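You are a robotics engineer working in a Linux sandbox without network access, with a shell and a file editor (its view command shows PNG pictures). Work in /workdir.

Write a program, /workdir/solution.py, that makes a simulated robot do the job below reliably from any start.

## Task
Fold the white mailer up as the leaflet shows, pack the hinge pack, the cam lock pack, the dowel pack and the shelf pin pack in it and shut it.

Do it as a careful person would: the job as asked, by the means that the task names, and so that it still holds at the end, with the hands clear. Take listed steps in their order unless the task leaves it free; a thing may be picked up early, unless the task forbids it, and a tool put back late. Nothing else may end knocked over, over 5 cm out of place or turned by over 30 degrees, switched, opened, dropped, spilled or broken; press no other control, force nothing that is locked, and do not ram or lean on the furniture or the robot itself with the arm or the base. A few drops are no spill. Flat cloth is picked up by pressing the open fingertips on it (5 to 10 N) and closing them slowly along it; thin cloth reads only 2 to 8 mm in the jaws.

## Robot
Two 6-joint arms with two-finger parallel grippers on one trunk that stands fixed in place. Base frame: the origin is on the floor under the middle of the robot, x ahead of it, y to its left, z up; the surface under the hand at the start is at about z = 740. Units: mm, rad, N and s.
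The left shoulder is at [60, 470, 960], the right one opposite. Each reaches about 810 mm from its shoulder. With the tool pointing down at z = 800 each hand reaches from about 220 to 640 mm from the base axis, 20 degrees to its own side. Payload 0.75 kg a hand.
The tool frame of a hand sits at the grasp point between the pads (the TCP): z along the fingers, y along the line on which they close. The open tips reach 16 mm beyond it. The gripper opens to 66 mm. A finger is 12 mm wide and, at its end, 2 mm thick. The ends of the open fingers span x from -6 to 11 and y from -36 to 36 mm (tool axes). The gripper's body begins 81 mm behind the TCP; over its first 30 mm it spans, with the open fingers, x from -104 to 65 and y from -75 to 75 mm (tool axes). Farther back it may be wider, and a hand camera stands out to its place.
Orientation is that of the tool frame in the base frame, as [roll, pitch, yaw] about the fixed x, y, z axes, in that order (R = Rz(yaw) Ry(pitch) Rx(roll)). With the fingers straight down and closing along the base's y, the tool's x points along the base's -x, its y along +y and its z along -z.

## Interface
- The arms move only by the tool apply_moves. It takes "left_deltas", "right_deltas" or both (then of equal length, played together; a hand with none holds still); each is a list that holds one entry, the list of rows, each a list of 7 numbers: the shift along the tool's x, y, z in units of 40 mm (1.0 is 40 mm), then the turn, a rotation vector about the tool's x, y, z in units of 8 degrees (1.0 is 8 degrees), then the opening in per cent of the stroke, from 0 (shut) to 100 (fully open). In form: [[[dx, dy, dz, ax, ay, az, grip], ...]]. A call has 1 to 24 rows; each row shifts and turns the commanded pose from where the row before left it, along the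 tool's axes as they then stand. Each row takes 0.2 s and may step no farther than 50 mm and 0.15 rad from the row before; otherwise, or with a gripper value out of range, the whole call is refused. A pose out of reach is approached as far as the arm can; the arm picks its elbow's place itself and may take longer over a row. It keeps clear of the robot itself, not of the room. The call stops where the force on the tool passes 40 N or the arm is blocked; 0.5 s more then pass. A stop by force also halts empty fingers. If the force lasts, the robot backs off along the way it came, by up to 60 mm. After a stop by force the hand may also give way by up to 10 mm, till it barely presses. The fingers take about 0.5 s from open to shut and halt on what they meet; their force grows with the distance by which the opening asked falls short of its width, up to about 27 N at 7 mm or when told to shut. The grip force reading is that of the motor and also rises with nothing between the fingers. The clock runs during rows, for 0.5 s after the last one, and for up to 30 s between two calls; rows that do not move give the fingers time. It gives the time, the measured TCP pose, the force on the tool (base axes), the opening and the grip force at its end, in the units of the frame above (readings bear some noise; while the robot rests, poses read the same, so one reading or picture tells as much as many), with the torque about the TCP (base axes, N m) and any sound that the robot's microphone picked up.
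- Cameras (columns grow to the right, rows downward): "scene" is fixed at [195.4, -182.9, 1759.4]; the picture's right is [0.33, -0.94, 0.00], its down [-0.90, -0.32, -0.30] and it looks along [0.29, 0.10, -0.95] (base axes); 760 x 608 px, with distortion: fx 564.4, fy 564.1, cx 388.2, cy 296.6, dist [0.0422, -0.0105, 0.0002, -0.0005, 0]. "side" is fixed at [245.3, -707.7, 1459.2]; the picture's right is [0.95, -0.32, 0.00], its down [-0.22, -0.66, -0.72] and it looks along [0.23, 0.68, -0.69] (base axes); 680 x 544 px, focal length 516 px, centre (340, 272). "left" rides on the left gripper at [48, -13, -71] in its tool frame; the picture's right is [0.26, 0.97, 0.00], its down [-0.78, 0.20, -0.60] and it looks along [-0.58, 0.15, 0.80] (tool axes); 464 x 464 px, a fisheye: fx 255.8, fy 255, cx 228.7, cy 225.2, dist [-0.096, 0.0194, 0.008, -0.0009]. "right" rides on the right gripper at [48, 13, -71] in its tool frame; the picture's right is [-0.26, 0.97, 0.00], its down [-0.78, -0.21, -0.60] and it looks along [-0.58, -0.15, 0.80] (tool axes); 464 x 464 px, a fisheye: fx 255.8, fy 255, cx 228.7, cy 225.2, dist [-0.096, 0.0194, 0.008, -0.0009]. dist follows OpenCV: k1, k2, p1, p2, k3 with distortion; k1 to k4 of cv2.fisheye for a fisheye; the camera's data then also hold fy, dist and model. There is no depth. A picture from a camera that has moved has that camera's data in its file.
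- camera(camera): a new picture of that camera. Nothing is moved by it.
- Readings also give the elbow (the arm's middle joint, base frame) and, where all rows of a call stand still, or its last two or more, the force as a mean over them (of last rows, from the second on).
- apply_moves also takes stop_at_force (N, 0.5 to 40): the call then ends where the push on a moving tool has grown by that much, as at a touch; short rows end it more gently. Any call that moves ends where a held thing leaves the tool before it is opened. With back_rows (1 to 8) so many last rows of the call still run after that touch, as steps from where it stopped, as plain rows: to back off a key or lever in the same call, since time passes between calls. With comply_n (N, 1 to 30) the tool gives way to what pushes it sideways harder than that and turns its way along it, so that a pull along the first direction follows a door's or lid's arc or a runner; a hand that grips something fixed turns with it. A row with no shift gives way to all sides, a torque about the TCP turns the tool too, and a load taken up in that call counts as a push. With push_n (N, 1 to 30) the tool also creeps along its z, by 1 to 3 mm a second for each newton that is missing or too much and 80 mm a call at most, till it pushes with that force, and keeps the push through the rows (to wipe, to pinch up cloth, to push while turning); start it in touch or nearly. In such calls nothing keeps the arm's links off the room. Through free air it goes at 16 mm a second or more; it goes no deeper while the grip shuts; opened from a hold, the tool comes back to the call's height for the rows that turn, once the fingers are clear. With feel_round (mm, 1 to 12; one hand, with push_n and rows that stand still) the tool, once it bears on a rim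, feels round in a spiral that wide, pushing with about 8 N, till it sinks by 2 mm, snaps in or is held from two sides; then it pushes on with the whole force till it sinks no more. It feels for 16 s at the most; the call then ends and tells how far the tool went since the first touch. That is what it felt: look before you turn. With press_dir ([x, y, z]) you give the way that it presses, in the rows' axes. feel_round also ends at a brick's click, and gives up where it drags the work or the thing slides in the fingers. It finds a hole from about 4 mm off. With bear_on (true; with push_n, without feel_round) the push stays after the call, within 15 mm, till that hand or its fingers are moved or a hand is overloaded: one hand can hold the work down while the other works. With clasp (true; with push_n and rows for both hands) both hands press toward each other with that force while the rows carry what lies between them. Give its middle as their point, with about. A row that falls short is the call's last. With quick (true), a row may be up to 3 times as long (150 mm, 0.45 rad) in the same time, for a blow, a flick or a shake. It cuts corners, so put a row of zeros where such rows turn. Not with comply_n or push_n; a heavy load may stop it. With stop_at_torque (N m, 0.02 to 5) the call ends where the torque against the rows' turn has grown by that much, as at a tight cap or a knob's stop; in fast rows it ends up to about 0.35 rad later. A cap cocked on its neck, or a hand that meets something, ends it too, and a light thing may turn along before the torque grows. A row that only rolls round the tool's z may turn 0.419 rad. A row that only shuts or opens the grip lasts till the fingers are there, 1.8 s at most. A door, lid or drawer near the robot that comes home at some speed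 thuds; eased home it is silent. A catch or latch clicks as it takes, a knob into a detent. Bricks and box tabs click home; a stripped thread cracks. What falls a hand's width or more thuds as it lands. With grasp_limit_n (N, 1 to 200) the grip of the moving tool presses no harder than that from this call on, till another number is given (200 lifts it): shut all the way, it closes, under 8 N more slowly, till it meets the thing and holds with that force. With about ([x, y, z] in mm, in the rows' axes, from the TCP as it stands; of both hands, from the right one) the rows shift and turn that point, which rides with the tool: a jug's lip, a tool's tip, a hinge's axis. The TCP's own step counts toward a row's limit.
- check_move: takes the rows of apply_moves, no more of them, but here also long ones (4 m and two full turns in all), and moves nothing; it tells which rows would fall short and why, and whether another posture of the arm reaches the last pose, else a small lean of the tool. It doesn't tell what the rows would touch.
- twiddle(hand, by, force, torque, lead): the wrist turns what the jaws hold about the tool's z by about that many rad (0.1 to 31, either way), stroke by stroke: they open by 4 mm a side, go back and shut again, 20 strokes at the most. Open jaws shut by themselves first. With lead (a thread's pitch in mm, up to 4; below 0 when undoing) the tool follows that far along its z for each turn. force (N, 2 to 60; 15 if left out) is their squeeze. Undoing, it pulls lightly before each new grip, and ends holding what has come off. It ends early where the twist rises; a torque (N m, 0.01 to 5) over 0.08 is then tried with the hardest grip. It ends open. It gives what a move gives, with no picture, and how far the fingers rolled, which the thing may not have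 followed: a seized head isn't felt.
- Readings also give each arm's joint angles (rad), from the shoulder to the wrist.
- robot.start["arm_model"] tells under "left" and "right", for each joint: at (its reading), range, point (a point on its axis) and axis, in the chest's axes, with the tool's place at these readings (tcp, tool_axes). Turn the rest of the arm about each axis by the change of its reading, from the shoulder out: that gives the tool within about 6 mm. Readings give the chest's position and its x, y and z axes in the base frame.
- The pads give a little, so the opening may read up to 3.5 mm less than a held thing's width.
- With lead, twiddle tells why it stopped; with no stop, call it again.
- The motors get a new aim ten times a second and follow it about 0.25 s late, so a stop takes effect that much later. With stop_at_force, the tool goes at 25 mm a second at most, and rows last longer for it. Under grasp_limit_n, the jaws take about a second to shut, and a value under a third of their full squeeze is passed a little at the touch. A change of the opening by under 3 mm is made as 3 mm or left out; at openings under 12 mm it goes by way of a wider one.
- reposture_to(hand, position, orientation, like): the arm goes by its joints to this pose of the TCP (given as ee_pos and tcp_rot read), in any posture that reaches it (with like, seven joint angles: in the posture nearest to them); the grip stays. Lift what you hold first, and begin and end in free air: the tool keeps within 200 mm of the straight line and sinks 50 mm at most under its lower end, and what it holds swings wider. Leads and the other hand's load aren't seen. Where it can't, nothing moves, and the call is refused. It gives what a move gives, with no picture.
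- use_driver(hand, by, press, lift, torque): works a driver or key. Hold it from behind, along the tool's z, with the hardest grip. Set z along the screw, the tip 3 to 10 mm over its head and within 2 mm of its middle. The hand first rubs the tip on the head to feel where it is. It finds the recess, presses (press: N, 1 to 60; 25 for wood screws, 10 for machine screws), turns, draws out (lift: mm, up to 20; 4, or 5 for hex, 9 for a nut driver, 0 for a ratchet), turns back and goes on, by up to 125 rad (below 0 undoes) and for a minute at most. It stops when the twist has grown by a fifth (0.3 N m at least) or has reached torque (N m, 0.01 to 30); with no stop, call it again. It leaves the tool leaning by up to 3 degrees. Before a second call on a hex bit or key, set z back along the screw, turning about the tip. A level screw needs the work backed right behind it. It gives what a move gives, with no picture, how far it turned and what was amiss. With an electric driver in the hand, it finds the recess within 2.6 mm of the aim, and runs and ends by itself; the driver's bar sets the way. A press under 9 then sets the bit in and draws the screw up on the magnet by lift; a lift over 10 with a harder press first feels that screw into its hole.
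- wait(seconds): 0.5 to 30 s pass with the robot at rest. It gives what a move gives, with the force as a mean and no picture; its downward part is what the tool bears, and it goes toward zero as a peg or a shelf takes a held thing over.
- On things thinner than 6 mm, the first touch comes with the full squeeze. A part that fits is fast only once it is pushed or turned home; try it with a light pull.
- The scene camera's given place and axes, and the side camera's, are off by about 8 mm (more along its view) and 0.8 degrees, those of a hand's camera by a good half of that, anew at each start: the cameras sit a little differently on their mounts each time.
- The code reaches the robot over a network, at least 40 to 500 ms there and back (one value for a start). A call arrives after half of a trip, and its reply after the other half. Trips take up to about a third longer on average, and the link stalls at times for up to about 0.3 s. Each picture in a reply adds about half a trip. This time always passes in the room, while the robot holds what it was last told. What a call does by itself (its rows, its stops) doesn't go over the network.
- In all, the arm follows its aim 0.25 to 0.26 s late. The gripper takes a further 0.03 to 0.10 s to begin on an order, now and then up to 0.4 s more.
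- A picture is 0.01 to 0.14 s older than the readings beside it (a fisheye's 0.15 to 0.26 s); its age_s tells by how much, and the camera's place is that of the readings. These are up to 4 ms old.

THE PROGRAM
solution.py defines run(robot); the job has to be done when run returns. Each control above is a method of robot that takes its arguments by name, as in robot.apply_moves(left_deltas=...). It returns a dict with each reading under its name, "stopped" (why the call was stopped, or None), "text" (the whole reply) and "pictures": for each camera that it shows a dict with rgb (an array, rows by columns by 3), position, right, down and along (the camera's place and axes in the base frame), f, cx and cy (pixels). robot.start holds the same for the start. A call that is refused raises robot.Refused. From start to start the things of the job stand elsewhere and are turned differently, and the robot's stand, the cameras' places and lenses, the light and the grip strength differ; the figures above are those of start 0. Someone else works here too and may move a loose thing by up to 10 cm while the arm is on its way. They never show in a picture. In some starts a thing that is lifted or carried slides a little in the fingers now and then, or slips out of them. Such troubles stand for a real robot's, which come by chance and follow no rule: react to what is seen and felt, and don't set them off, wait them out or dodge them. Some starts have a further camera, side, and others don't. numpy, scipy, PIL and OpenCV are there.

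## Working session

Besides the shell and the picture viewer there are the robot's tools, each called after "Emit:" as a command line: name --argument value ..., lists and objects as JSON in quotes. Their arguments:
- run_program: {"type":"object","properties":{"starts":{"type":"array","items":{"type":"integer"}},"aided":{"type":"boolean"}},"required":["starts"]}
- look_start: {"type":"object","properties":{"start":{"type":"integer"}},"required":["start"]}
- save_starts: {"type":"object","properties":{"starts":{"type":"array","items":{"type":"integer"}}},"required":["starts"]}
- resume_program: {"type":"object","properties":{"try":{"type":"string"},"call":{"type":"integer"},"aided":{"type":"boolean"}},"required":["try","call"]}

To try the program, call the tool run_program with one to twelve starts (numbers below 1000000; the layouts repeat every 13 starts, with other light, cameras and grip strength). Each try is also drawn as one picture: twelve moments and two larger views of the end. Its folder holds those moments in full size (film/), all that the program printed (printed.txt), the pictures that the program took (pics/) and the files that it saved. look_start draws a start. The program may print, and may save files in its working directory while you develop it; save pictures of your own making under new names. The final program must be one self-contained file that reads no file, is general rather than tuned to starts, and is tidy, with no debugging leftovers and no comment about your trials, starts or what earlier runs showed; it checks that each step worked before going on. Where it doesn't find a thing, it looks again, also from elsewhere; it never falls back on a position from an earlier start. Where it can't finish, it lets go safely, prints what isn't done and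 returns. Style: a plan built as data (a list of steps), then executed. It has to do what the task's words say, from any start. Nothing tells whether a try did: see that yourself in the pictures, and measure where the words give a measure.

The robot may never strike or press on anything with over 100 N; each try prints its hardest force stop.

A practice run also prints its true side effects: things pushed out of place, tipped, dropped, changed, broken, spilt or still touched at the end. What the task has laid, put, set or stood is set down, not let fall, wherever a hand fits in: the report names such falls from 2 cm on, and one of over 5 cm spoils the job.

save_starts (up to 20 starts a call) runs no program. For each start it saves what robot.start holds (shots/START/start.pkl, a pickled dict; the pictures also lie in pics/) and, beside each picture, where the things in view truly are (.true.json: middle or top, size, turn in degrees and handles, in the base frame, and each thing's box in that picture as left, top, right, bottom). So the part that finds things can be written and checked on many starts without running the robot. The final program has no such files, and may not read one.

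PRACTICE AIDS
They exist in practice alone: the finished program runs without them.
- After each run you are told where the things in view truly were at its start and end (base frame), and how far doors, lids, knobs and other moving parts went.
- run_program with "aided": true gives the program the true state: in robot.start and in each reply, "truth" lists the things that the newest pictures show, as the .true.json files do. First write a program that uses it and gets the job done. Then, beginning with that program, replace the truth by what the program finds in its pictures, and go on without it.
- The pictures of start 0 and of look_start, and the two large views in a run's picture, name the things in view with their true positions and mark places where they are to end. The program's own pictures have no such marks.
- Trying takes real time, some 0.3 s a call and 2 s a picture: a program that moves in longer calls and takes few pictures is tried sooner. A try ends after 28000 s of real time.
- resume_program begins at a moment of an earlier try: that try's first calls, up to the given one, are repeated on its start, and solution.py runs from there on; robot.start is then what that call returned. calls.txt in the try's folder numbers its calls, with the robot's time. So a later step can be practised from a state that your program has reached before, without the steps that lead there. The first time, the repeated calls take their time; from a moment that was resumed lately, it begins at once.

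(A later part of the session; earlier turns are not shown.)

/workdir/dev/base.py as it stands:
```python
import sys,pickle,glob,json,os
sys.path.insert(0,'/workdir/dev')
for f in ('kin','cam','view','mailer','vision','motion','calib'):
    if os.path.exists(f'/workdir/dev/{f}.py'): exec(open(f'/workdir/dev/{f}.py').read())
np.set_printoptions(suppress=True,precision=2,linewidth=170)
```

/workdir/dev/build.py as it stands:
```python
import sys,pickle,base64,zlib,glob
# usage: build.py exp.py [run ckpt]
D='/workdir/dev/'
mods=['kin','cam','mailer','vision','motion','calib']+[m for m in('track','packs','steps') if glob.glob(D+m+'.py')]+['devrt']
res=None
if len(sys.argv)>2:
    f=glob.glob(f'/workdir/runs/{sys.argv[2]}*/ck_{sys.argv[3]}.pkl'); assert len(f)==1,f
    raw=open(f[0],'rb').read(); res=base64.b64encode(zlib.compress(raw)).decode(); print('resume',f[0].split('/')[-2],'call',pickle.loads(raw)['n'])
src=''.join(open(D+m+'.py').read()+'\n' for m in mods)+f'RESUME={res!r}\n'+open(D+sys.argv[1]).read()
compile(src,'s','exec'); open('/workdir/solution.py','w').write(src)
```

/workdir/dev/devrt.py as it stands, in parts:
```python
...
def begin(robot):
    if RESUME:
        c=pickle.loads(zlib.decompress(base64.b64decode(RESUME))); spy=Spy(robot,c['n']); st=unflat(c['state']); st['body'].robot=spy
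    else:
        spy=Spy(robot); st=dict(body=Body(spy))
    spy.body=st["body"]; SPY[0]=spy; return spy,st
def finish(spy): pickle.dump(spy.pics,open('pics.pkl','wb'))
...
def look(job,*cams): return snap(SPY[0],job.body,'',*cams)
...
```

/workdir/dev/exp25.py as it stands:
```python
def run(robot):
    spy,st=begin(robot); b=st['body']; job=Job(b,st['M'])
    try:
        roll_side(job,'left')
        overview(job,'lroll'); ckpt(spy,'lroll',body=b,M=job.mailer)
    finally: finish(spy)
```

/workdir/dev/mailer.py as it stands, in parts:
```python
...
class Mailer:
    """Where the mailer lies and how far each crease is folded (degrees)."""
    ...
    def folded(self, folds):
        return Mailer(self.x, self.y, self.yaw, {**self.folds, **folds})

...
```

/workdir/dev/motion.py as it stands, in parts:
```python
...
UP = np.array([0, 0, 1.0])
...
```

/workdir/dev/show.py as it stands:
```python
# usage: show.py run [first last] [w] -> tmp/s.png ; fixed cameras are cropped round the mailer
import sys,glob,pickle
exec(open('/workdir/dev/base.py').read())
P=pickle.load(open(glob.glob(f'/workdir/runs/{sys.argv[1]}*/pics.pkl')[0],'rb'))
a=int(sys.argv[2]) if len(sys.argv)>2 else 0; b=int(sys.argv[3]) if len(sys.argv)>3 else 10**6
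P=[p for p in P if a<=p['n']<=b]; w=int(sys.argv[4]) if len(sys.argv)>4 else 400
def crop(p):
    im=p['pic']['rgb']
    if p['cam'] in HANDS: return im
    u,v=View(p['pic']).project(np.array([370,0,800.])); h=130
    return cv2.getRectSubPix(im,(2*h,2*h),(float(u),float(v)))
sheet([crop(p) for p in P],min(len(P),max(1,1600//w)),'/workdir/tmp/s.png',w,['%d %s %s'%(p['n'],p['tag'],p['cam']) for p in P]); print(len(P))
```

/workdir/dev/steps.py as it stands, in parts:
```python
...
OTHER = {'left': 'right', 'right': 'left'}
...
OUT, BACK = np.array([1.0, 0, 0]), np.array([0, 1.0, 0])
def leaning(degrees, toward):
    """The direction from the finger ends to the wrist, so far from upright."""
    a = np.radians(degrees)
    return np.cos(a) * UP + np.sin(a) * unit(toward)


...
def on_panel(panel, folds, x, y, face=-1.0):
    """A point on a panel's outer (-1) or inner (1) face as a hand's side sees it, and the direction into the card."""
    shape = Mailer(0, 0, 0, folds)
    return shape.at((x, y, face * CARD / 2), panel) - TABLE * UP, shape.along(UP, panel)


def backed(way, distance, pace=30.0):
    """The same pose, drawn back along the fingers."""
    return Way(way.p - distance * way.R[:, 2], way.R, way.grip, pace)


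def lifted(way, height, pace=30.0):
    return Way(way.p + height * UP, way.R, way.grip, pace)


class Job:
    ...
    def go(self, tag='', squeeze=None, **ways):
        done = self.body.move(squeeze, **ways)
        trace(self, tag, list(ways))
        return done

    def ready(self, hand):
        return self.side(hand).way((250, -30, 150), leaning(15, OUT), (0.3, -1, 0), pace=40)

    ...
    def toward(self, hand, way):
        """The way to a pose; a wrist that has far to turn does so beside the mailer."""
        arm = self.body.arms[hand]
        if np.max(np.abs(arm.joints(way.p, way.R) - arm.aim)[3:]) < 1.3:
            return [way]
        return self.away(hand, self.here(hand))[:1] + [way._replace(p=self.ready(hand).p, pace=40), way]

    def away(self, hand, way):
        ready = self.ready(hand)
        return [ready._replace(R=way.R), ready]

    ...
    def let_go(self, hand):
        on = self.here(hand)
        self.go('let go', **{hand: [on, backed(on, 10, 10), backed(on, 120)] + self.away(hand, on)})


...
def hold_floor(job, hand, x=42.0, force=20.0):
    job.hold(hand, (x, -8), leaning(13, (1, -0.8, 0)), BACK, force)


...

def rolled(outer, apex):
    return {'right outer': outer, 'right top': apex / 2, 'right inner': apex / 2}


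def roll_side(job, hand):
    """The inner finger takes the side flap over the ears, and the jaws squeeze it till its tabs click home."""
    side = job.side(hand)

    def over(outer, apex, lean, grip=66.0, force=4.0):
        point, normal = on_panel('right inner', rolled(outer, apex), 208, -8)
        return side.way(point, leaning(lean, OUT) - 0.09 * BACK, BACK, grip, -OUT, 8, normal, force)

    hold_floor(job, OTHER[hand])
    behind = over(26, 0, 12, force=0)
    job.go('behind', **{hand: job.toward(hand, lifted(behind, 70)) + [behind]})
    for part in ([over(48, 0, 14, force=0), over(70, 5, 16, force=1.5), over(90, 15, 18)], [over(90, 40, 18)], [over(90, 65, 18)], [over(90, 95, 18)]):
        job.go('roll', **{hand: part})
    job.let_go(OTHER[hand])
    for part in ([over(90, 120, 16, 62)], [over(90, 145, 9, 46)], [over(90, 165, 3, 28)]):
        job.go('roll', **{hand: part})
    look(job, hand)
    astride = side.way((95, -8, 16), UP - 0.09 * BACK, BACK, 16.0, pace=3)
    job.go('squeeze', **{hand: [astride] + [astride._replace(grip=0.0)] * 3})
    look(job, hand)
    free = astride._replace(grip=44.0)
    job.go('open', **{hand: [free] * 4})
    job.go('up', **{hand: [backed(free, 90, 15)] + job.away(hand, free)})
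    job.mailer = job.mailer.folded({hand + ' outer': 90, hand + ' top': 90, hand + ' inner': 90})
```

Emit:
resume_program --try "041_start0" --call 200 --aided true

```text
start 0: the program ran to its end; ended at 841 s after 24 calls; force stops 0; side effects: sp mailer flap is still touched; picture: runs/042_start0/film.png
truly, at the start (base frame, mm): white mailer middle [339.0, -84.0, 741.0], turned -121.0 degrees; hinge pack middle [683.0, 164.0, 751.0], turned 13.0 degrees; white mailer inside top [342.0, -86.0, 743.0], turned -121.0 degrees; cam lock pack middle [479.0, 331.0, 749.0], turned 121.0 degrees; dowel pack middle [385.0, -405.0, 749.0], turned -13.0 degrees; shelf pin pack middle [567.0, -364.0, 748.0], turned 8.0 degrees; white mailer left front ear middle [329.0, 62.0, 741.0], turned to -0.0 degrees (shut 90.0, open 0.0); white mailer left outer wall middle [406.0, 25.0, 741.0], turned to -0.0 degrees (shut 90.0, open 0.0); white mailer left wall top middle [423.0, 53.0, 741.0], turned to 0.0 degrees (shut 90.0, open 0.0); white mailer left inner wall middle [440.0, 81.0, 741.0], turned to 0.0 degrees (shut 90.0, open 0.0); white mailer front wall middle [266.0, -39.0, 741.0], turned to 0.0 degrees (shut 90.0, open 0.0); white mailer right back ear middle [348.0, -231.0, 741.0], turned to 0.0 degrees (shut 90.0, open 0.0); white mailer left back ear middle [474.0, -26.0, 741.0], turned to 0.0 degrees (shut 90.0, open 0.0); white mailer right outer wall middle [272.0, -193.0, 741.0], turned to -0.0 degrees (shut 90.0, open 0.0); white mailer right lid wing middle [428.0, -266.0, 741.0], turned to 0.0 degrees (shut 90.0, open 0.0); white mailer back wall middle [412.0, -129.0, 741.0], turned to -0.0 degrees (shut 90.0, open 0.0)
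truly, at the end (base frame, mm): white mailer middle [407.0, 349.0, 789.0], turned 80.0 degrees; hinge pack middle [683.0, 164.0, 751.0], turned 13.0 degrees; cam lock pack middle [479.0, 331.0, 749.0], turned 121.0 degrees; dowel pack middle [385.0, -405.0, 749.0], turned -13.0 degrees; shelf pin pack middle [567.0, -364.0, 748.0], turned 8.0 degrees; white mailer left front ear middle [384.0, 253.0, 836.0], turned to 80.6 degrees (shut 90.0, open 0.0); white mailer left wall top middle [343.0, 223.0, 815.0], turned to 35.7 degrees (shut 90.0, open 0.0); white mailer left inner wall middle [336.0, 251.0, 824.0], turned to 69.2 degrees (shut 90.0, open 0.0); white mailer left outer wall middle [368.0, 238.0, 801.0], turned to 51.6 degrees (shut 90.0, open 0.0); white mailer left back ear middle [342.0, 259.0, 773.0], turned to 77.1 degrees (shut 90.0, open 0.0); white mailer front wall middle [417.0, 348.0, 856.0], turned to 80.8 degrees (shut 90.0, open 0.0); white mailer left lid wing middle [255.0, 265.0, 787.0], turned to -0.0 degrees (shut 90.0, open 0.0); white mailer back wall middle [349.0, 360.0, 752.0], turned to 76.9 degrees (shut 90.0, open 0.0); white mailer lid middle [274.0, 372.0, 788.0], turned to 7.7 degrees (shut 90.0, open 0.0); white mailer right front ear middle [418.0, 448.0, 837.0], turned to 80.7 degrees (shut 90.0, open 0.0); white mailer tuck flap middle [204.0, 384.0, 826.0], turned to 0.4 degrees (shut 90.0, open 0.0)
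truly, parts that move: white mailer left front ear turns from 90 (shut) to 0 (open) degrees: -0 at the start, -12.8 to 137.2 on the way, 80.6 at the end; white mailer left outer wall turns from 90 (shut) to 0 (open) degrees: -0 at the start, -0 to 91.2 on the way, 51.6 at the end; white mailer left wall top turns from 90 (shut) to 0 (open) degrees: 0 at the start, -0.8 to 65.2 on the way, 35.7 at the end; white mailer left inner wall turns from 90 (shut) to 0 (open) degrees: 0 at the start, 0 to 122 on the way, 69.2 at the end; white mailer front wall turns from 90 (shut) to 0 (open) degrees: 0 at the start, 0 to 85.4 on the way, 80.8 at the end; white mailer right back ear turns from 90 (shut) to 0 (open) degrees: 0 at the start, -1.1 to 132.5 on the way, 76.6 at the end; white mailer left back ear turns from 90 (shut) to 0 (open) degrees: 0 at the start, 0 to 132.4 on the way, 77.1 at the end; white mailer right outer wall turns from 90 (shut) to 0 (open) degrees: -0 at the start, -0 to 1.3 on the way, 1.3 at the end
202 hold | r [42.2 -9.7  2. ] e[ 0.2 -1.7 -1.8] F[-2.4  1.4 20.4] o0  M[373.0, -4.0, 741.0] -89.0 t0 bw=75 fw=82 lfe=80 liw=1 lid=8 rbe=77 rfe=81 rlw=1
204 behind | l [-233.    -8.2   38.1] e[-2.6 -0.2 -1.9] F[-0.1  0.7  2.4] o66  M[373.0, -4.0, 741.0] -89.0 t0 bw=75 fw=82 liw=1 low=46 lwt=1 lid=8 rbe=77 rfe=81
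205 roll | l [-117.4   -9.3  100.5] e[ 3.2 -1.3  0.2] F[-5.7 -2.6 -0.3] o66  M[373.0, -4.0, 741.0] -89.0 t0 bw=75 fw=81 lfe=90 liw=7 low=90 lwt=9 rbe=77 rfe=81
206 roll | l [-99.   -9.5  91.1] e[ 2.4 -1.5 -1.1] F[-5.7 -3.1  2.3] o66  M[373.0, -4.0, 741.0] -89.0 t0 bw=75 fw=81 lbe=93 lfe=96 liw=14 low=91 lwt=24 rbe=77 rfe=81
207 roll | l [-88.1  -9.3  74.8] e[-0.9 -1.3 -1.9] F[-4.3 -2.4  2.7] o66  M[373.0, -4.0, 741.0] -89.0 t0 bw=75 fw=81 lbe=96 lfe=93 liw=13 low=91 lwt=47 rbe=77 rfe=81
208 roll | l [-84.9  -9.2  48.5] e[-4.  -1.2 -4.7] F[-2.6 -2.   5.1] o66  M[373.0, -4.0, 741.0] -89.0 t0 bw=75 fw=81 lbe=96 lfe=89 liw=34 low=89 lwt=65 rbe=77 rfe=81
210 let go | r [250.6 -28.6 150.2] e[0.6 1.4 0.2] F[ 0.8 -2.5  0.7] o0  M[373.0, -5.0, 741.0] -89.0 t0 bw=76 fw=81 lbe=96 lfe=90 liw=34 low=89 lwt=65 lid=8
211 roll | l [-91.9  -8.5  29.7] e[-8.5 -0.5 -5.6] F[-3.  -3.4  5.3] o62  M[373.0, -3.0, 741.0] -90.0 t0 bw=76 fw=81 lbe=91 lfe=89 liw=77 low=89 lwt=54 lid=8
212 roll | l [-96.5  -6.6  21.2] e[-8.5  1.4 -3.2] F[-1.1 -3.   5.7] o47  M[373.0, 7.0, 741.0] -90.0 t0 bw=76 fw=81 lbe=89 lfe=89 liw=94 low=88 lwt=49 lid=8
213 roll | l [-99.   -6.3  19.7] e[-6.4  1.7  0.6] F[-3.1 -4.6  8.4] o30  M[373.0, 11.0, 741.0] -90.0 t0 bw=76 fw=81 lbe=89 lfe=89 liw=108 low=89 lwt=45 lid=8
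215 squeeze | l [-97.6  -2.9  19.1] e[-2.6  5.1  3.1] F[-6.2 -3.3  4.5] o20  M[377.0, 4.0, 741.0] -89.0 t0 bw=78 fw=81 lbe=89 lfe=90 liw=116 low=90 lwt=48 lid=8
217 open | l [-96.4  -4.5  16.8] e[-1.4  3.5  0.8] F[-3.7 -2.5  2.4] o44  M[378.0, 14.0, 741.0] -89.0 t0 bw=78 fw=81 lbe=89 lfe=89 liw=96 low=88 lwt=44 lid=8 rfe=81
219 up | l [-250.3  -28.5  152.5] e[-0.3  1.5  2.5] F[ 3.6  4.7 -0.4] o8  M[369.0, 326.0, 844.0] 74.0 t40 bw=81 fw=80 lbe=90 lfe=90 liw=122 low=90 lwt=57 lid=6 rfe=81
lroll M[407.0, 349.0, 789.0] 80.0 t57 bw=77 fw=81 liw=69 lid=8 rbe=77 rfe=81 riw=1 rlw=1 row=1 rwt=1
CKPT lroll 224
```

```bash
cd /workdir; python3 dev/show.py 042 0 218 700; cat runs/042_start0/calls.txt | tail -25 | cut -c1-200
```

```text
2
200 783.0 s apply_moves
201 788.6 s apply_moves
202 791.7 s apply_moves
203 797.1 s apply_moves
204 799.8 s apply_moves
205 804.1 s apply_moves
206 805.4 s apply_moves
207 806.7 s apply_moves
208 808.2 s apply_moves
209 813.7 s apply_moves
210 816.4 s apply_moves
211 817.6 s apply_moves
212 819.5 s apply_moves
213 821.0 s apply_moves
214 821.2 s camera
215 823.7 s apply_moves
216 823.9 s camera
217 825.6 s apply_moves
218 831.1 s apply_moves
219 833.6 s apply_moves
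220 835.6 s apply_moves
221 835.8 s camera
222 836.0 s camera
223 840.4 s apply_moves
224 841.3 s apply_moves
```

View /workdir/tmp/s.png

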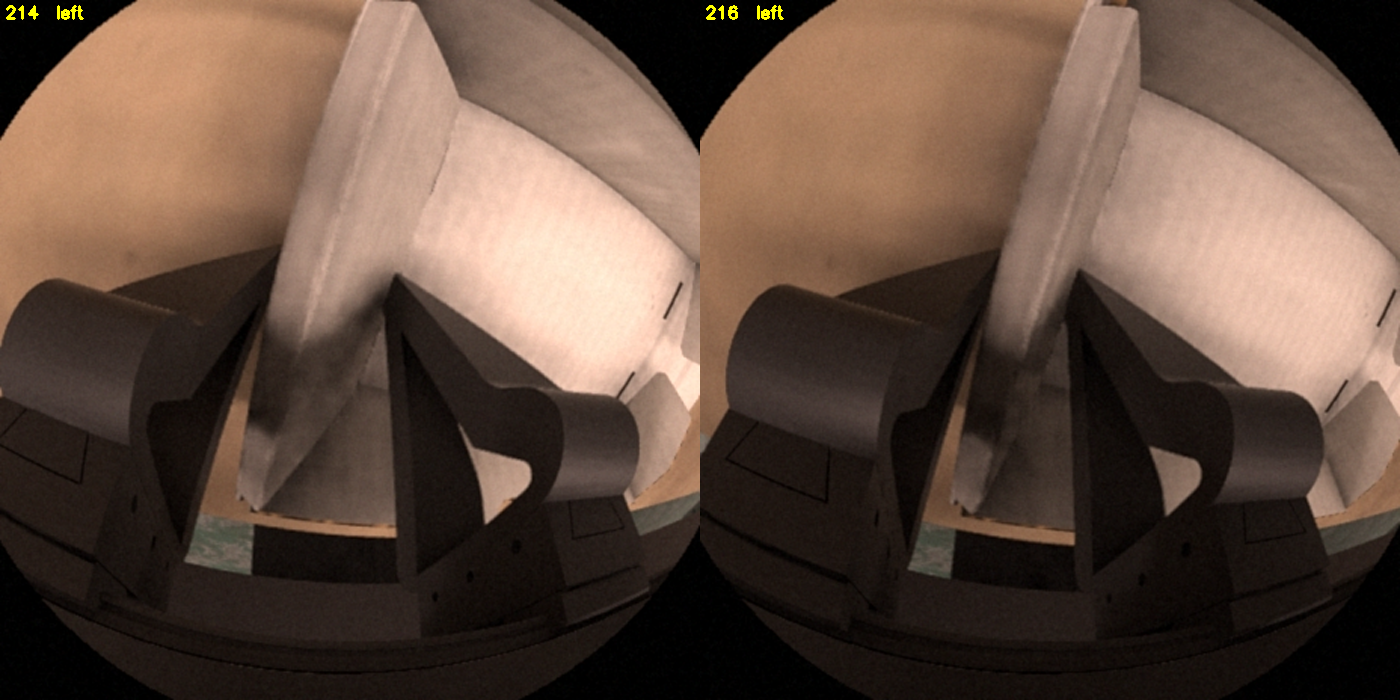

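```bash
cd /workdir; python3 - <<'E'
s=open('dev/steps.py').read()
a=s.index("def rolled(outer, apex):")
s=s[:a]+'''def rolled(outer, apex):
    top = min(0.75 * apex, 86)
    return {'right outer': outer, 'right top': top, 'right inner': apex - top}


def roll_side(job, hand):
    """The inner finger takes the side flap over the ears and strokes it down till its tabs click home."""
    side = job.side(hand)

    def over(outer, apex, reach, lean, force, grip=None, stroke=0.0):
        folds = rolled(outer, apex)
        point, normal = on_panel('right inner', folds, 164.4 + reach, -8)
        along = Mailer(0, 0, 0, folds).along(OUT, 'right inner')
        grip = grip or (100.5 - point[0]) / np.cos(np.radians(lean))
        way = side.way(point, leaning(lean, OUT) - 0.09 * BACK, BACK, grip, -OUT, 6, normal, force)
        return way._replace(push=way.push + side.axes @ along * stroke)

    hold_floor(job, OTHER[hand])
    behind = over(26, 0, 40, 12, 0, 50)._replace(pace=20)
    job.go('behind', **{hand: job.toward(hand, lifted(behind, 70)) + [behind]})
    for part in ([over(48, 0, 36, 14, 0, 50), over(70, 5, 32, 16, 1.5, 50), over(90, 15, 28, 18, 4, 50)], [over(90, 40, 24, 18, 6, 50)],
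                 [over(90, 65, 22, 18, 7, 50, 1)], [over(90, 90, 24, 16, 7, 46, 3)]):
        job.go('roll', **{hand: part})
    job.let_go(OTHER[hand])
    for part in ([over(90, 110, 28, 12, 6, 42, 4)], [over(90, 130, 33, 8, 5, None, 4)], [over(90, 150, 39, 4, 0, None, 4)], [over(90, 165, 44, 0, 0, None, 5)],
                 [over(90, 178, 49, 0, 0, None, 5)]):
        job.go('roll', **{hand: part})
    look(job, hand)
    astride = side.way((95, -8, 9), UP - 0.09 * BACK, BACK, 0.0, pace=3)._replace(push=-5 * UP)
    job.go('squeeze', **{hand: [astride] * 3})
    look(job, hand)
    free = side.way((95 - 26, -8, 14), UP - 0.09 * BACK, BACK, 66.0, pace=8)
    job.go('open', **{hand: [astride._replace(push=(0, 0, 0), grip=16.0), free, free]})
    look(job, hand)
    job.go('up', **{hand: [backed(free, 70, 15)]})
    job.go('away', **{hand: job.away(hand, free)})
    job.mailer = job.mailer.folded({hand + ' outer': 90, hand + ' top': 90, hand + ' inner': 90})
'''
open('dev/steps.py','w').write(s)
E
cd dev; python3 build.py exp25.py 041 lside
```

```text
resume 041_start0 call 200
```

Emit:
resume_program --try "041_start0" --call 200 --aided true

```text
start 0: the program ran to its end; ended at 841 s after 27 calls; force stops 0; side effects: none; picture: runs/043_start0/film.png
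truly, at the start (base frame, mm): white mailer middle [339.0, -84.0, 741.0], turned -121.0 degrees; hinge pack middle [683.0, 164.0, 751.0], turned 13.0 degrees; white mailer inside top [342.0, -86.0, 743.0], turned -121.0 degrees; cam lock pack middle [479.0, 331.0, 749.0], turned 121.0 degrees; dowel pack middle [385.0, -405.0, 749.0], turned -13.0 degrees; shelf pin pack middle [567.0, -364.0, 748.0], turned 8.0 degrees; white mailer left front ear middle [329.0, 62.0, 741.0], turned to -0.0 degrees (shut 90.0, open 0.0); white mailer left outer wall middle [406.0, 25.0, 741.0], turned to -0.0 degrees (shut 90.0, open 0.0); white mailer left wall top middle [423.0, 53.0, 741.0], turned to 0.0 degrees (shut 90.0, open 0.0); white mailer left inner wall middle [440.0, 81.0, 741.0], turned to 0.0 degrees (shut 90.0, open 0.0); white mailer front wall middle [266.0, -39.0, 741.0], turned to 0.0 degrees (shut 90.0, open 0.0); white mailer right back ear middle [348.0, -231.0, 741.0], turned to 0.0 degrees (shut 90.0, open 0.0); white mailer left back ear middle [474.0, -26.0, 741.0], turned to 0.0 degrees (shut 90.0, open 0.0); white mailer right outer wall middle [272.0, -193.0, 741.0], turned to -0.0 degrees (shut 90.0, open 0.0); white mailer right lid wing middle [428.0, -266.0, 741.0], turned to 0.0 degrees (shut 90.0, open 0.0); white mailer back wall middle [412.0, -129.0, 741.0], turned to -0.0 degrees (shut 90.0, open 0.0)
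truly, at the end (base frame, mm): white mailer middle [380.0, -32.0, 741.0], turned -87.0 degrees; hinge pack middle [683.0, 164.0, 751.0], turned 13.0 degrees; white mailer inside top [384.0, -32.0, 743.0], turned -87.0 degrees; cam lock pack middle [479.0, 331.0, 749.0], turned 121.0 degrees; dowel pack middle [385.0, -405.0, 749.0], turned -13.0 degrees; shelf pin pack middle [567.0, -364.0, 748.0], turned 8.0 degrees; white mailer left wall top middle [372.0, 103.0, 792.0], turned to 35.9 degrees (shut 90.0, open 0.0); white mailer right inner wall middle [391.0, -225.0, 742.0], turned to -0.0 degrees (shut 90.0, open 0.0); white mailer left inner wall middle [374.0, 77.0, 808.0], turned to 64.1 degrees (shut 90.0, open 0.0); white mailer left lid wing middle [447.0, 81.0, 855.0], turned to 0.0 degrees (shut 90.0, open 0.0); white mailer right lid wing middle [459.0, -136.0, 855.0], turned to 0.7 degrees (shut 90.0, open 0.0); white mailer right wall top middle [389.0, -193.0, 742.0], turned to 0.1 degrees (shut 90.0, open 0.0); white mailer left outer wall middle [373.0, 84.0, 765.0], turned to 52.1 degrees (shut 90.0, open 0.0); white mailer right front ear middle [349.0, -133.0, 773.0], turned to 81.0 degrees (shut 90.0, open 0.0); white mailer left front ear middle [338.0, 65.0, 773.0], turned to 80.5 degrees (shut 90.0, open 0.0); white mailer right outer wall middle [387.0, -160.0, 742.0], turned to 0.4 degrees (shut 90.0, open 0.0)
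truly, parts that move: white mailer left front ear turns from 90 (shut) to 0 (open) degrees: -0 at the start, -0 to 97.2 on the way, 80.5 at the end; white mailer left outer wall turns from 90 (shut) to 0 (open) degrees: -0 at the start, -0 to 91.4 on the way, 52.1 at the end; white mailer left wall top turns from 90 (shut) to 0 (open) degrees: 0 at the start, 0 to 64 on the way, 35.9 at the end; white mailer left inner wall turns from 90 (shut) to 0 (open) degrees: 0 at the start, 0 to 115.1 on the way, 64.1 at the end; white mailer front wall turns from 90 (shut) to 0 (open) degrees: 0 at the start, 0 to 82.4 on the way, 80.9 at the end; white mailer right back ear turns from 90 (shut) to 0 (open) degrees: 0 at the start, 0 to 77.3 on the way, 77 at the end; white mailer left back ear turns from 90 (shut) to 0 (open) degrees: 0 at the start, 0 to 100.1 on the way, 77.5 at the end; white mailer right outer wall turns from 90 (shut) to 0 (open) degrees: -0 at the start, -0 to 0.4 on the way, 0.4 at the end
fe=81 rlw=1
204 behind | l [-222.7   -7.5   39.3] e[-3.3  0.5 -0.8] F[0.5 1.4 2.4] o50  M[373.0, -4.0, 741.0] -89.0 t0 bw=75 fw=82 lfe=80 liw=1 low=46 lwt=1 rbe=77 rfe=81
205 roll | l [-114.4   -9.3   87.5] e[ 2.2 -1.3 -0.1] F[-6.6 -2.3  0.3] o50  M[373.0, -4.0, 741.0] -89.0 t0 bw=75 fw=81 lbe=91 lfe=90 liw=7 low=90 lwt=9 rbe=77 rfe=81
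206 roll | l [-101.    -8.9   79.7] e[ 4.3 -0.9  0.6] F[-5.1 -2.3  3.5] o50  M[373.0, -4.0, 741.0] -89.0 t0 bw=75 fw=81 lbe=94 lfe=97 liw=13 low=91 lwt=26 rbe=77 rfe=81
207 roll | l [-95.7  -9.4  67.5] e[ 2.1 -1.4 -1.2] F[-3.3 -1.8  4.9] o50  M[373.0, -4.0, 741.0] -89.0 t0 bw=75 fw=81 lbe=96 lfe=92 liw=12 low=91 lwt=51 rbe=77 rfe=81
208 roll | l [-91.9 -10.   54.6] e[-2.  -2.  -4.3] F[-4.2 -1.9  5.4] o46  M[373.0, -4.0, 741.0] -89.0 t0 bw=75 fw=81 lbe=98 lfe=92 liw=34 low=90 lwt=64 rbe=77 rfe=81
210 let go | r [251.8 -28.8 150.1] e[1.8 1.2 0.1] F[ 1.3 -2.5 -0.8] o0  M[373.0, -4.0, 741.0] -89.0 t0 bw=76 fw=81 lbe=100 lfe=94 liw=34 low=91 lwt=64 lid=8
211 roll | l [-86.5 -12.2  44. ] e[-1.5 -4.2 -5.3] F[-2.9 -2.6  4. ] o43  M[373.0, -4.0, 741.0] -89.0 t0 bw=76 fw=81 lbe=96 lfe=92 liw=68 low=91 lwt=55 lid=8
212 roll | l [-86.6 -12.4  33.4] e[-3.9 -4.4 -5.4] F[-1.7 -2.5  5.2] o36  M[372.0, 0.0, 741.0] -90.0 t0 bw=76 fw=81 lbe=91 lfe=89 liw=87 low=89 lwt=51 lid=8
213 roll | l [-83.5  -8.7  28.9] e[ 1.9 -0.7  1.7] F[-6.8 -4.2  7.9] o31  M[375.0, -4.0, 741.0] -90.0 t0 bw=76 fw=81 lbe=89 lfe=89 liw=99 low=89 lwt=48 lid=8
214 roll | l [-85.3  -8.4  26.2] e[ 4.1 -0.4  7.1] F[-6.9 -4.5 15.7] o25  M[376.0, -5.0, 741.0] -90.0 t0 bw=76 fw=81 lbe=89 lfe=89 liw=109 low=89 lwt=45 lid=8
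215 roll | l [-87.6  -7.7  24.2] e[ 6.7  0.3 11.9] F[ 0.4 -4.  23.2] o21  M[376.0, -5.0, 741.0] -90.0 t0 bw=77 fw=81 lbe=89 lfe=89 liw=114 low=90 lwt=46 lid=8
217 squeeze | l [-88.7  -8.4  22.5] e[ 6.3 -0.4 13.5] F[-3.3 -4.2 24.5] o18  M[376.0, -5.0, 741.0] -90.0 t0 bw=78 fw=81 lbe=90 lfe=89 liw=115 low=90 lwt=51 lid=8
219 open | l [-71.2  -5.5  13.9] e[-2.2  2.5 -0.1] F[-6.7 -3.6  1.3] o66  M[381.0, -26.0, 741.0] -88.0 t0 bw=78 fw=81 lbe=80 lfe=82 liw=64 low=59 lwt=36 lid=8 rlw=1
221 up | l [-70.3 -12.2  84.1] e[-1.3  2.   0.4] F[-0.6  0.  -3.3] o66  M[380.0, -32.0, 741.0] -87.0 t0 bw=78 fw=81 lbe=78 lfe=80 liw=64 low=52 lwt=36 lid=8
223 away | l [-250.5  -28.9  152.5] e[-0.5  1.1  2.5] F[ 3.   4.6 -1.2] o0  M[380.0, -32.0, 741.0] -87.0 t0 liw=64 low=52 lwt=36 rbe=77 rfe=81 rlw=1
lroll M[380.0, -32.0, 741.0] -87.0 t0 lwt=36 rbe=77 rfe=81 rlw=1
CKPT lroll 227
```

```bash
cd /workdir; python3 - <<'E'
s=open('dev/steps.py').read()
s=s.replace("""    job.let_go(OTHER[hand])
    for part in ([over(90, 110, 28, 12, 6, 42, 4)]""","""    job.let_go(OTHER[hand])
    far = job.side(OTHER[hand])
    tip = lambda y, z, pace: far.way((60, y, z), leaning(35, OUT), -BACK, pace=pace)
    job.go('lid', **{OTHER[hand]: [tip(110, 250, 30), tip(110, 200, 20), tip(75, 200, 10), tip(32, 200, 6)]})
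    look(job, 'side')
    for part in ([over(90, 110, 28, 12, 6, 42, 4)]""")
s=s.replace("""    look(job, hand)
    job.go('up', **{hand: [backed(free, 70, 15)]})""","""    look(job, hand)
    job.go('lid', **{OTHER[hand]: [tip(90, 200, 10), tip(90, 260, 20), job.ready(OTHER[hand])]})
    job.go('up', **{hand: [backed(free, 70, 15)]})""")
s=s.replace("leaning(lean, OUT) - 0.09 * BACK, BACK, grip, -OUT, 6","leaning(lean, OUT) - 0.2 * BACK, BACK, grip, -OUT, 6").replace("UP - 0.09 * BACK","UP - 0.2 * BACK")
open('dev/steps.py','w').write(s)
E
cd dev; python3 build.py exp25.py 041 lside
```

```text
resume 041_start0 call 200
```

Emit:
resume_program --try "041_start0" --call 200 --aided true

```text
start 0: the program ran to its end; ended at 851 s after 30 calls; force stops 0; side effects: none; picture: runs/044_start0/film.png
truly, at the start (base frame, mm): white mailer middle [339.0, -84.0, 741.0], turned -121.0 degrees; hinge pack middle [683.0, 164.0, 751.0], turned 13.0 degrees; white mailer inside top [342.0, -86.0, 743.0], turned -121.0 degrees; cam lock pack middle [479.0, 331.0, 749.0], turned 121.0 degrees; dowel pack middle [385.0, -405.0, 749.0], turned -13.0 degrees; shelf pin pack middle [567.0, -364.0, 748.0], turned 8.0 degrees; white mailer left front ear middle [329.0, 62.0, 741.0], turned to -0.0 degrees (shut 90.0, open 0.0); white mailer left outer wall middle [406.0, 25.0, 741.0], turned to -0.0 degrees (shut 90.0, open 0.0); white mailer left wall top middle [423.0, 53.0, 741.0], turned to 0.0 degrees (shut 90.0, open 0.0); white mailer left inner wall middle [440.0, 81.0, 741.0], turned to 0.0 degrees (shut 90.0, open 0.0); white mailer front wall middle [266.0, -39.0, 741.0], turned to 0.0 degrees (shut 90.0, open 0.0); white mailer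 right back ear middle [348.0, -231.0, 741.0], turned to 0.0 degrees (shut 90.0, open 0.0); white mailer left back ear middle [474.0, -26.0, 741.0], turned to 0.0 degrees (shut 90.0, open 0.0); white mailer right outer wall middle [272.0, -193.0, 741.0], turned to -0.0 degrees (shut 90.0, open 0.0); white mailer right lid wing middle [428.0, -266.0, 741.0], turned to 0.0 degrees (shut 90.0, open 0.0); white mailer back wall middle [412.0, -129.0, 741.0], turned to -0.0 degrees (shut 90.0, open 0.0)
truly, at the end (base frame, mm): white mailer middle [371.0, -3.0, 741.0], turned -91.0 degrees; hinge pack middle [683.0, 164.0, 751.0], turned 13.0 degrees; white mailer inside top [375.0, -3.0, 743.0], turned -91.0 degrees; cam lock pack middle [479.0, 331.0, 749.0], turned 121.0 degrees; dowel pack middle [385.0, -405.0, 749.0], turned -13.0 degrees; shelf pin pack middle [567.0, -364.0, 748.0], turned 8.0 degrees; white mailer right lid wing middle [414.0, -113.0, 855.0], turned to 0.7 degrees (shut 90.0, open 0.0); white mailer left lid wing middle [419.0, 105.0, 855.0], turned to -0.1 degrees (shut 90.0, open 0.0); white mailer right inner wall middle [367.0, -196.0, 742.0], turned to -0.0 degrees (shut 90.0, open 0.0); white mailer right wall top middle [368.0, -164.0, 742.0], turned to 0.1 degrees (shut 90.0, open 0.0); white mailer left wall top middle [372.0, 92.0, 802.0], turned to 69.5 degrees (shut 90.0, open 0.0); white mailer right front ear middle [333.0, -102.0, 773.0], turned to 80.8 degrees (shut 90.0, open 0.0); white mailer right outer wall middle [369.0, -131.0, 742.0], turned to 0.0 degrees (shut 90.0, open 0.0); white mailer left outer wall middle [372.0, 95.0, 771.0], turned to 89.8 degrees (shut 90.0, open 0.0); white mailer left front ear middle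 [337.0, 92.0, 773.0], turned to 89.5 degrees (shut 90.0, open 0.0); white mailer right back ear middle [401.0, -104.0, 769.0], turned to 76.9 degrees (shut 90.0, open 0.0)
truly, parts that move: white mailer left front ear turns from 90 (shut) to 0 (open) degrees: -0 at the start, -0 to 99.2 on the way, 89.5 at the end; white mailer left outer wall turns from 90 (shut) to 0 (open) degrees: -0 at the start, -0 to 91.7 on the way, 89.8 at the end; white mailer left wall top turns from 90 (shut) to 0 (open) degrees: 0 at the start, 0 to 82 on the way, 69.5 at the end; white mailer left inner wall turns from 90 (shut) to 0 (open) degrees: 0 at the start, 0 to 109.6 on the way, 109.1 at the end; white mailer front wall turns from 90 (shut) to 0 (open) degrees: 0 at the start, 0 to 82.8 on the way, 82.8 at the end; white mailer right back ear turns from 90 (shut) to 0 (open) degrees: 0 at the start, 0 to 77.3 on the way, 76.9 at the end; white mailer left back ear turns from 90 (shut) to 0 (open) degrees: 0 at the start, 0 to 100.5 on the way, 89.5 at the end; white mailer right outer wall turns from 90 (shut) to 0 (open) degrees: -0 at the start, -0 to 0.2 on the way, 0 at the end
iw=7 low=91 lwt=8 rbe=77 rfe=81
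206 roll | l [-101.9   -8.9   81.3] e[ 3.7 -0.9  1.9] F[-5.7 -1.7  3.8] o50  M[373.0, -4.0, 741.0] -89.0 t0 bw=75 fw=81 lbe=95 lfe=99 liw=13 low=92 lwt=24 rbe=77 rfe=81
207 roll | l [-96.1  -9.   68.6] e[ 1.9 -1.  -0.6] F[-4.  -1.   4.1] o50  M[373.0, -4.0, 741.0] -89.0 t0 bw=75 fw=81 lbe=97 lfe=96 liw=12 low=91 lwt=49 rbe=77 rfe=81
208 roll | l [-92.5 -10.1  55.1] e[-2.6 -2.1 -4.2] F[-4.4 -0.8  6.3] o46  M[373.0, -4.0, 741.0] -89.0 t0 bw=75 fw=81 lbe=99 lfe=93 liw=33 low=91 lwt=63 rbe=77 rfe=81
210 let go | r [250.8 -28.9 149.9] e[ 0.8  1.1 -0.1] F[ 1.7 -5.2 -0.8] o0  M[373.0, -5.0, 741.0] -89.0 t0 bw=76 fw=81 lbe=100 lfe=94 liw=33 low=91 lwt=64 lid=8
211 lid | r [ 61.1  35.8 198.4] e[ 1.1  3.8 -1.6] F[-4.1  5.7 -1.4] o0  M[371.0, -5.0, 741.0] -90.0 t0 fw=81 lbe=90 lfe=93 liw=30 low=90 lwt=68 lid=10 rlw=1
213 roll | l [-88.7 -12.3  42.6] e[-3.8 -4.3 -7.1] F[-1.9 -1.7  4.6] o43  M[371.0, -5.0, 741.0] -90.0 t0 fw=82 lbe=89 lfe=90 liw=47 low=88 lwt=80 lid=10 rlw=1
214 roll | l [-89.  -13.1  31. ] e[-6.6 -5.1 -8.1] F[-2.8 -2.5  2.6] o36  M[370.0, -2.0, 741.0] -91.0 t0 bw=91 fw=82 lbe=89 lfe=89 liw=64 low=88 lwt=81 rlw=1
215 roll | l [-85.8 -10.1  25.3] e[-0.6 -2.1 -2. ] F[-6.2 -3.   3.4] o30  M[371.0, -3.0, 741.0] -92.0 t0 bw=91 fw=82 lbe=89 lfe=89 liw=69 low=88 lwt=81 rlw=1
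216 roll | l [-90.9 -11.8  15. ] e[-1.6 -3.8 -4.1] F[-3.5 -3.6  3.2] o21  M[370.0, -3.0, 741.0] -92.0 t0 bw=90 fw=83 lbe=90 lfe=89 liw=85 low=89 lwt=82 rlw=1
217 roll | l [-91.2 -10.8  12.7] e[ 3.1 -2.8  0.4] F[4.2 0.3 9.3] o13  M[371.0, -6.0, 741.0] -91.0 t0 bw=91 fw=83 lbe=90 lfe=89 liw=104 low=90 lwt=71 rlw=1
219 squeeze | l [-92.3 -10.7  12.1] e[ 2.7 -2.7  3.1] F[-0.3 -1.5 10.3] o9  M[373.0, -6.0, 742.0] -90.0 t0 fw=83 lbe=90 lfe=90 liw=110 low=90 lwt=70 lid=10 rlw=1
221 open | l [-72.   -6.7  14.7] e[-3.   1.3  0.7] F[-5.3 -3.5  1.6] o66  M[371.0, -3.0, 741.0] -91.0 t0 bw=91 fw=83 lbe=90 lfe=90 liw=109 low=90 lwt=70 rlw=1
223 lid | r [250.  -28.1 151.1] e[-0.   1.9  1.1] F[-3.1  4.  -0.4] o0  M[371.0, -3.0, 741.0] -91.0 t0 bw=91 fw=83 lbe=90 lfe=90 liw=109 low=90 lwt=70 lid=9 rlw=1
224 up | l [-69.5 -19.6  83.7] e[-0.5  2.1  1.1] F[-0.8 -0.8 -2.7] o66  M[371.0, -3.0, 741.0] -91.0 t0 bw=91 fw=83 lbe=90 lfe=90 liw=109 low=90 lwt=70 lid=9
226 away | l [-250.4  -29.   153.8] e[-0.4  1.   3.8] F[ 3.2  3.6 -1. ] o0  M[371.0, -3.0, 741.0] -91.0 t0 lfe=90 low=90 lwt=70 rbe=77 rfe=81 rlw=1
lroll M[371.0, -3.0, 741.0] -91.0 t0 lwt=70 rfe=81 rlw=1
CKPT lroll 230
```

```bash
cd /workdir; python3 dev/show.py 044 0 999 520; grep -n -i -E "click|sound|hear" runs/044_start0/printed.txt | head
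```

```text
6
```

View /workdir/tmp/s.png

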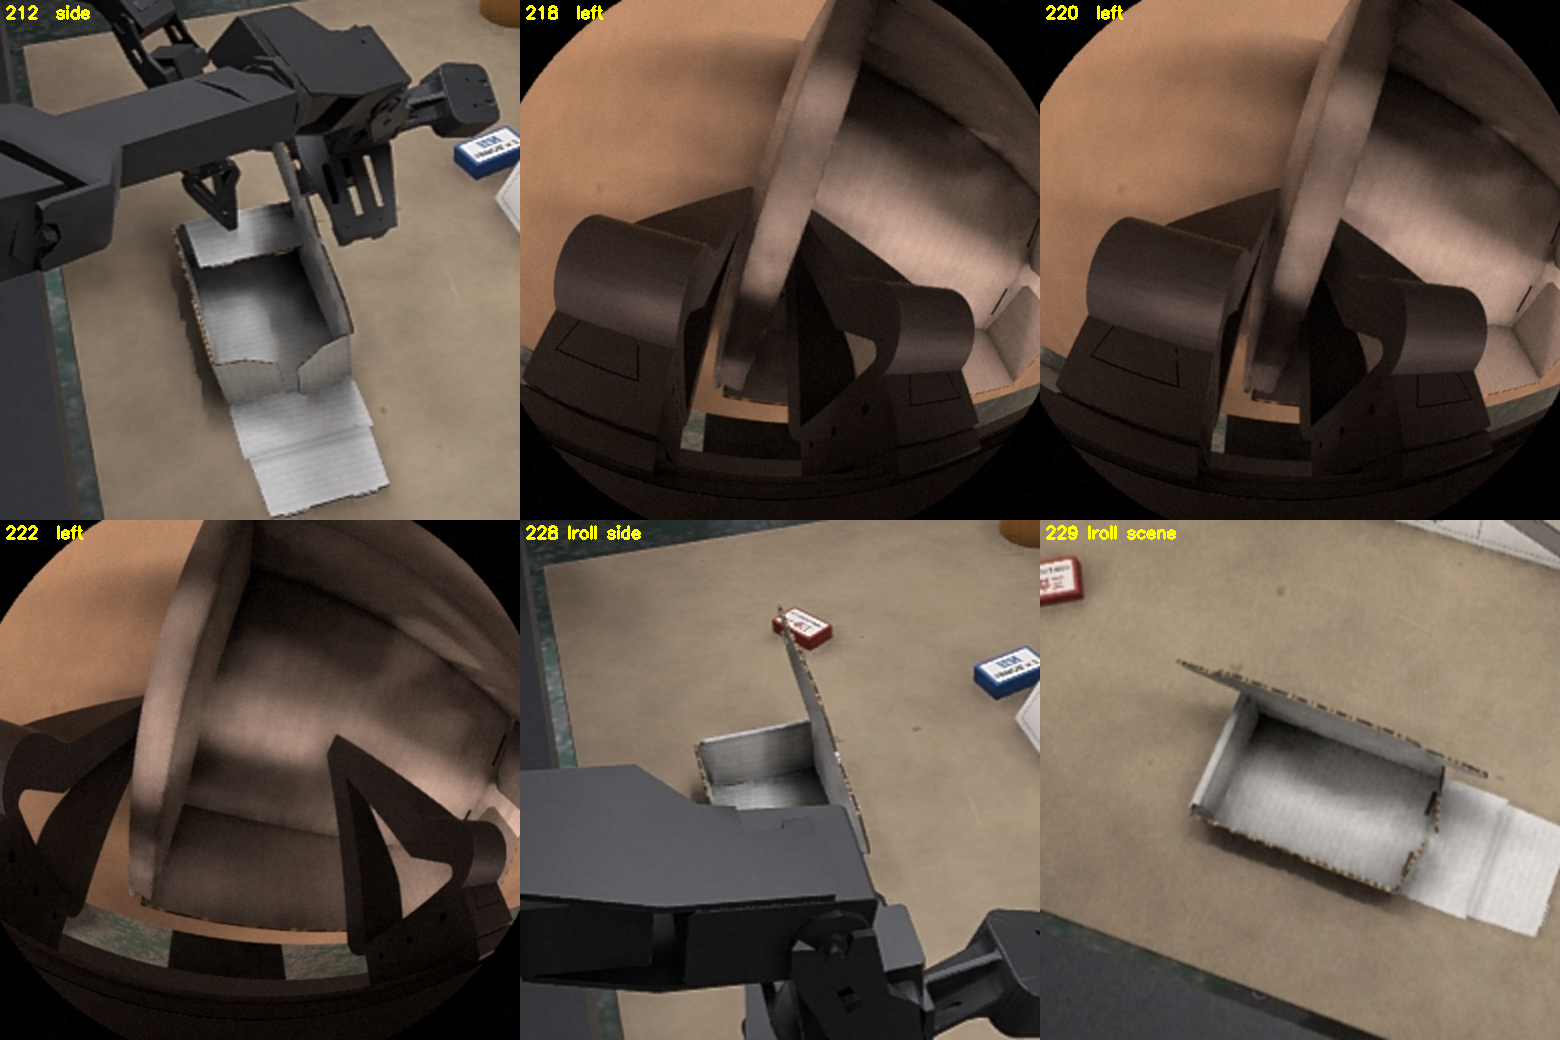

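```bash
cd /workdir; cat > dev/exp26.py <<'E'
def run(robot):
    spy,st=begin(robot); b=st['body']; job=Job(b,st['M'])
    try:
        side=job.side('left')
        def on(z,f,pace=5): return side.way((93.5,-8,z),leaning(14,-BACK),(-1,0,0),0.0,pace=pace,press=-UP,force=f)
        job.go('over',left=job.toward('left',on(120,0,30))+[on(75,0,20),on(63,0)])
        look(job,'left')
        for f in (5,10,16,24,32):
            job.go('press',left=[on(62,f)]*2)
            if f==32: print(b.reply['text'])
        look(job,'left')
        job.go('off',left=[on(62,0),on(72,0),on(120,0,30)])
        look(job,'left')
        job.go('off',left=[on(120,0,30)])
    finally: finish(spy)
E
cd dev; python3 build.py exp26.py 044 lroll
```

```text
resume 044_start0 call 230
```

Emit:
resume_program --try "044_start0" --call 230 --aided true

```text
start 0: the program ran to its end; ended at 867 s after 12 calls; force stops 0; side effects: none; picture: runs/045_start0/film.png
truly, at the start (base frame, mm): white mailer middle [339.0, -84.0, 741.0], turned -121.0 degrees; hinge pack middle [683.0, 164.0, 751.0], turned 13.0 degrees; white mailer inside top [342.0, -86.0, 743.0], turned -121.0 degrees; cam lock pack middle [479.0, 331.0, 749.0], turned 121.0 degrees; dowel pack middle [385.0, -405.0, 749.0], turned -13.0 degrees; shelf pin pack middle [567.0, -364.0, 748.0], turned 8.0 degrees; white mailer left front ear middle [329.0, 62.0, 741.0], turned to -0.0 degrees (shut 90.0, open 0.0); white mailer left outer wall middle [406.0, 25.0, 741.0], turned to -0.0 degrees (shut 90.0, open 0.0); white mailer left wall top middle [423.0, 53.0, 741.0], turned to 0.0 degrees (shut 90.0, open 0.0); white mailer left inner wall middle [440.0, 81.0, 741.0], turned to 0.0 degrees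 (shut 90.0, open 0.0); white mailer front wall middle [266.0, -39.0, 741.0], turned to 0.0 degrees (shut 90.0, open 0.0); white mailer right back ear middle [348.0, -231.0, 741.0], turned to 0.0 degrees (shut 90.0, open 0.0); white mailer left back ear middle [474.0, -26.0, 741.0], turned to 0.0 degrees (shut 90.0, open 0.0); white mailer right outer wall middle [272.0, -193.0, 741.0], turned to -0.0 degrees (shut 90.0, open 0.0); white mailer right lid wing middle [428.0, -266.0, 741.0], turned to 0.0 degrees (shut 90.0, open 0.0); white mailer back wall middle [412.0, -129.0, 741.0], turned to -0.0 degrees (shut 90.0, open 0.0)
truly, at the end (base frame, mm): white mailer middle [371.0, -4.0, 741.0], turned -91.0 degrees; hinge pack middle [683.0, 164.0, 751.0], turned 13.0 degrees; white mailer inside top [375.0, -4.0, 743.0], turned -91.0 degrees; cam lock pack middle [479.0, 331.0, 749.0], turned 121.0 degrees; dowel pack middle [385.0, -405.0, 749.0], turned -13.0 degrees; shelf pin pack middle [567.0, -364.0, 748.0], turned 8.0 degrees; white mailer left lid wing middle [428.0, 103.0, 856.0], turned to -0.2 degrees (shut 90.0, open 0.0); white mailer left wall top middle [373.0, 91.0, 802.0], turned to 69.6 degrees (shut 90.0, open 0.0); white mailer left inner wall middle [373.0, 87.0, 774.0], turned to 108.8 degrees (shut 90.0, open 0.0); white mailer left outer wall middle [373.0, 94.0, 771.0], turned to 89.8 degrees (shut 90.0, open 0.0); white mailer left front ear middle [338.0, 92.0, 773.0], turned to 89.5 degrees (shut 90.0, open 0.0); white mailer left back ear middle [406.0, 90.0, 771.0], turned to 89.5 degrees (shut 90.0, open 0.0); white mailer lid middle [425.0, -5.0, 855.0], turned to 7.2 degrees (shut 90.0, open 0.0); white mailer tuck flap middle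 [419.0, -5.0, 936.0], turned to -1.0 degrees (shut 90.0, open 0.0); white mailer front wall middle [311.0, -3.0, 771.0], turned to 82.8 degrees (shut 90.0, open 0.0); white mailer back wall middle [429.0, -6.0, 771.0], turned to 87.6 degrees (shut 90.0, open 0.0)
truly, parts that move: white mailer left front ear turns from 90 (shut) to 0 (open) degrees: -0 at the start, -0 to 99.2 on the way, 89.5 at the end; white mailer left outer wall turns from 90 (shut) to 0 (open) degrees: -0 at the start, -0 to 91.7 on the way, 89.8 at the end; white mailer left wall top turns from 90 (shut) to 0 (open) degrees: 0 at the start, 0 to 82 on the way, 69.6 at the end; white mailer left inner wall turns from 90 (shut) to 0 (open) degrees: 0 at the start, 0 to 109.6 on the way, 108.8 at the end; white mailer front wall turns from 90 (shut) to 0 (open) degrees: 0 at the start, 0 to 82.8 on the way, 82.8 at the end; white mailer right back ear turns from 90 (shut) to 0 (open) degrees: 0 at the start, 0 to 77.3 on the way, 76.9 at the end; white mailer left back ear turns from 90 (shut) to 0 (open) degrees: 0 at the start, 0 to 100.5 on the way, 89.5 at the end; white mailer right outer wall turns from 90 (shut) to 0 (open) degrees: -0 at the start, -0 to 0.2 on the way, 0 at the end
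232 over | l [-96.   -6.8  64.4] e[-2.5  1.2  0.9] F[-0.2  0.5  1.9] o0  M[371.0, -4.0, 741.0] -91.0 t0 bw=91 fw=83 lbe=90 lfe=90 liw=109 low=90 lwt=70 lid=9
234 press | l [-96.   -6.6  64. ] e[-2.5  1.4  1.5] F[ 0.1 -0.3  9.1] o0  M[371.0, -4.0, 742.0] -91.0 t0 bw=91 fw=83 lbe=90 lfe=90 liw=109 low=90 lwt=70 lid=9
235 press | l [-95.4  -6.7  64. ] e[-1.9  1.3  1.5] F[-0.8 -0.4 14.8] o0  M[371.0, -4.0, 742.0] -91.0 t0 bw=91 fw=83 lbe=90 lfe=90 liw=109 low=90 lwt=70 lid=10
236 press | l [-95.7  -7.6  63.4] e[-2.2  0.4  1. ] F[-0.6 -1.3 22. ] o0  M[371.0, -4.0, 742.0] -91.0 t0 bw=91 fw=83 lbe=90 lfe=90 liw=109 low=90 lwt=70 lid=10
237 press | l [-95.   -9.4  63.1] e[-1.5 -1.4  0.7] F[-0.8 -3.  28.9] o0  M[371.0, -4.0, 742.0] -91.0 t0 bw=91 fw=83 lbe=90 lfe=90 liw=109 low=90 lwt=70 lid=11
238 press | l [-95.   -9.7  62.7] e[-1.5 -1.7  0.2] F[ 2.2  2.1 34.9] o0  M[371.0, -4.0, 742.0] -91.0 t0 bw=87 fw=83 lbe=90 lfe=90 liw=109 low=90 lwt=70 lid=16 tf=-2
time: 863.9
left_ee_pos: [359.4, 93.6, 820.7]
left_tcp_rot: [-2.887, 0.017, -1.669]
left_ft_force: [2.1, -2.2, 34.9]
left_torque: [-0.07, -0.93, -0.02]
left_opening: 0.0
left_grip_force: 21.2
left_joint angles: [0.984, 0.538, 0.0, 1.649, -0.284, 0.824, 2.634]
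left_elbow: [172.8, 298.9, 1187.1]
right_ee_pos: [342.7, -255.7, 904.9]
right_tcp_rot: [2.918, 0.087, -2.85]
right_ft_force: [-1.6, -1.7, 0.2]
right_torque: [0.0, 0.03, 0.02]
right_opening: 0.0
right_grip_force: 20.7
right_joint angles: [0.539, 0.037, 0.0, 2.091, 0.253, 0.89, 0.087]
right_elbow: [121.0, -434.0, 1258.0]
left joints allow a turn about the tool's z of: [5.585, -0.349]
chest position: [-0.4, -0.1, 960.0]
chest axes: [[1.0, 0.0, 0.0004], [0.0, 1.0, 0.0001], [-0.0004, -0.0001, 1.0]]
240 off | l [-93.6  -8.2 122.6] e[-0.1 -0.2  2.1] F[-0.2 -0.6 -3.5] o0  M[371.0, -4.0, 741.0] -91.0 t0 bw=88 fw=83 lbe=90 lfe=90 liw=109 low=90 lwt=70 lid=7 tf=-1
242 off | l [-94.3  -8.7 122.5] e[-0.8 -0.7  2. ] F[-0.6 -0.3 -4.1] o0  M[371.0, -4.0, 741.0] -91.0 t0 bw=88 fw=83 lbe=90 lfe=90 liw=109 low=90 lwt=70 lid=7 tf=-1
```

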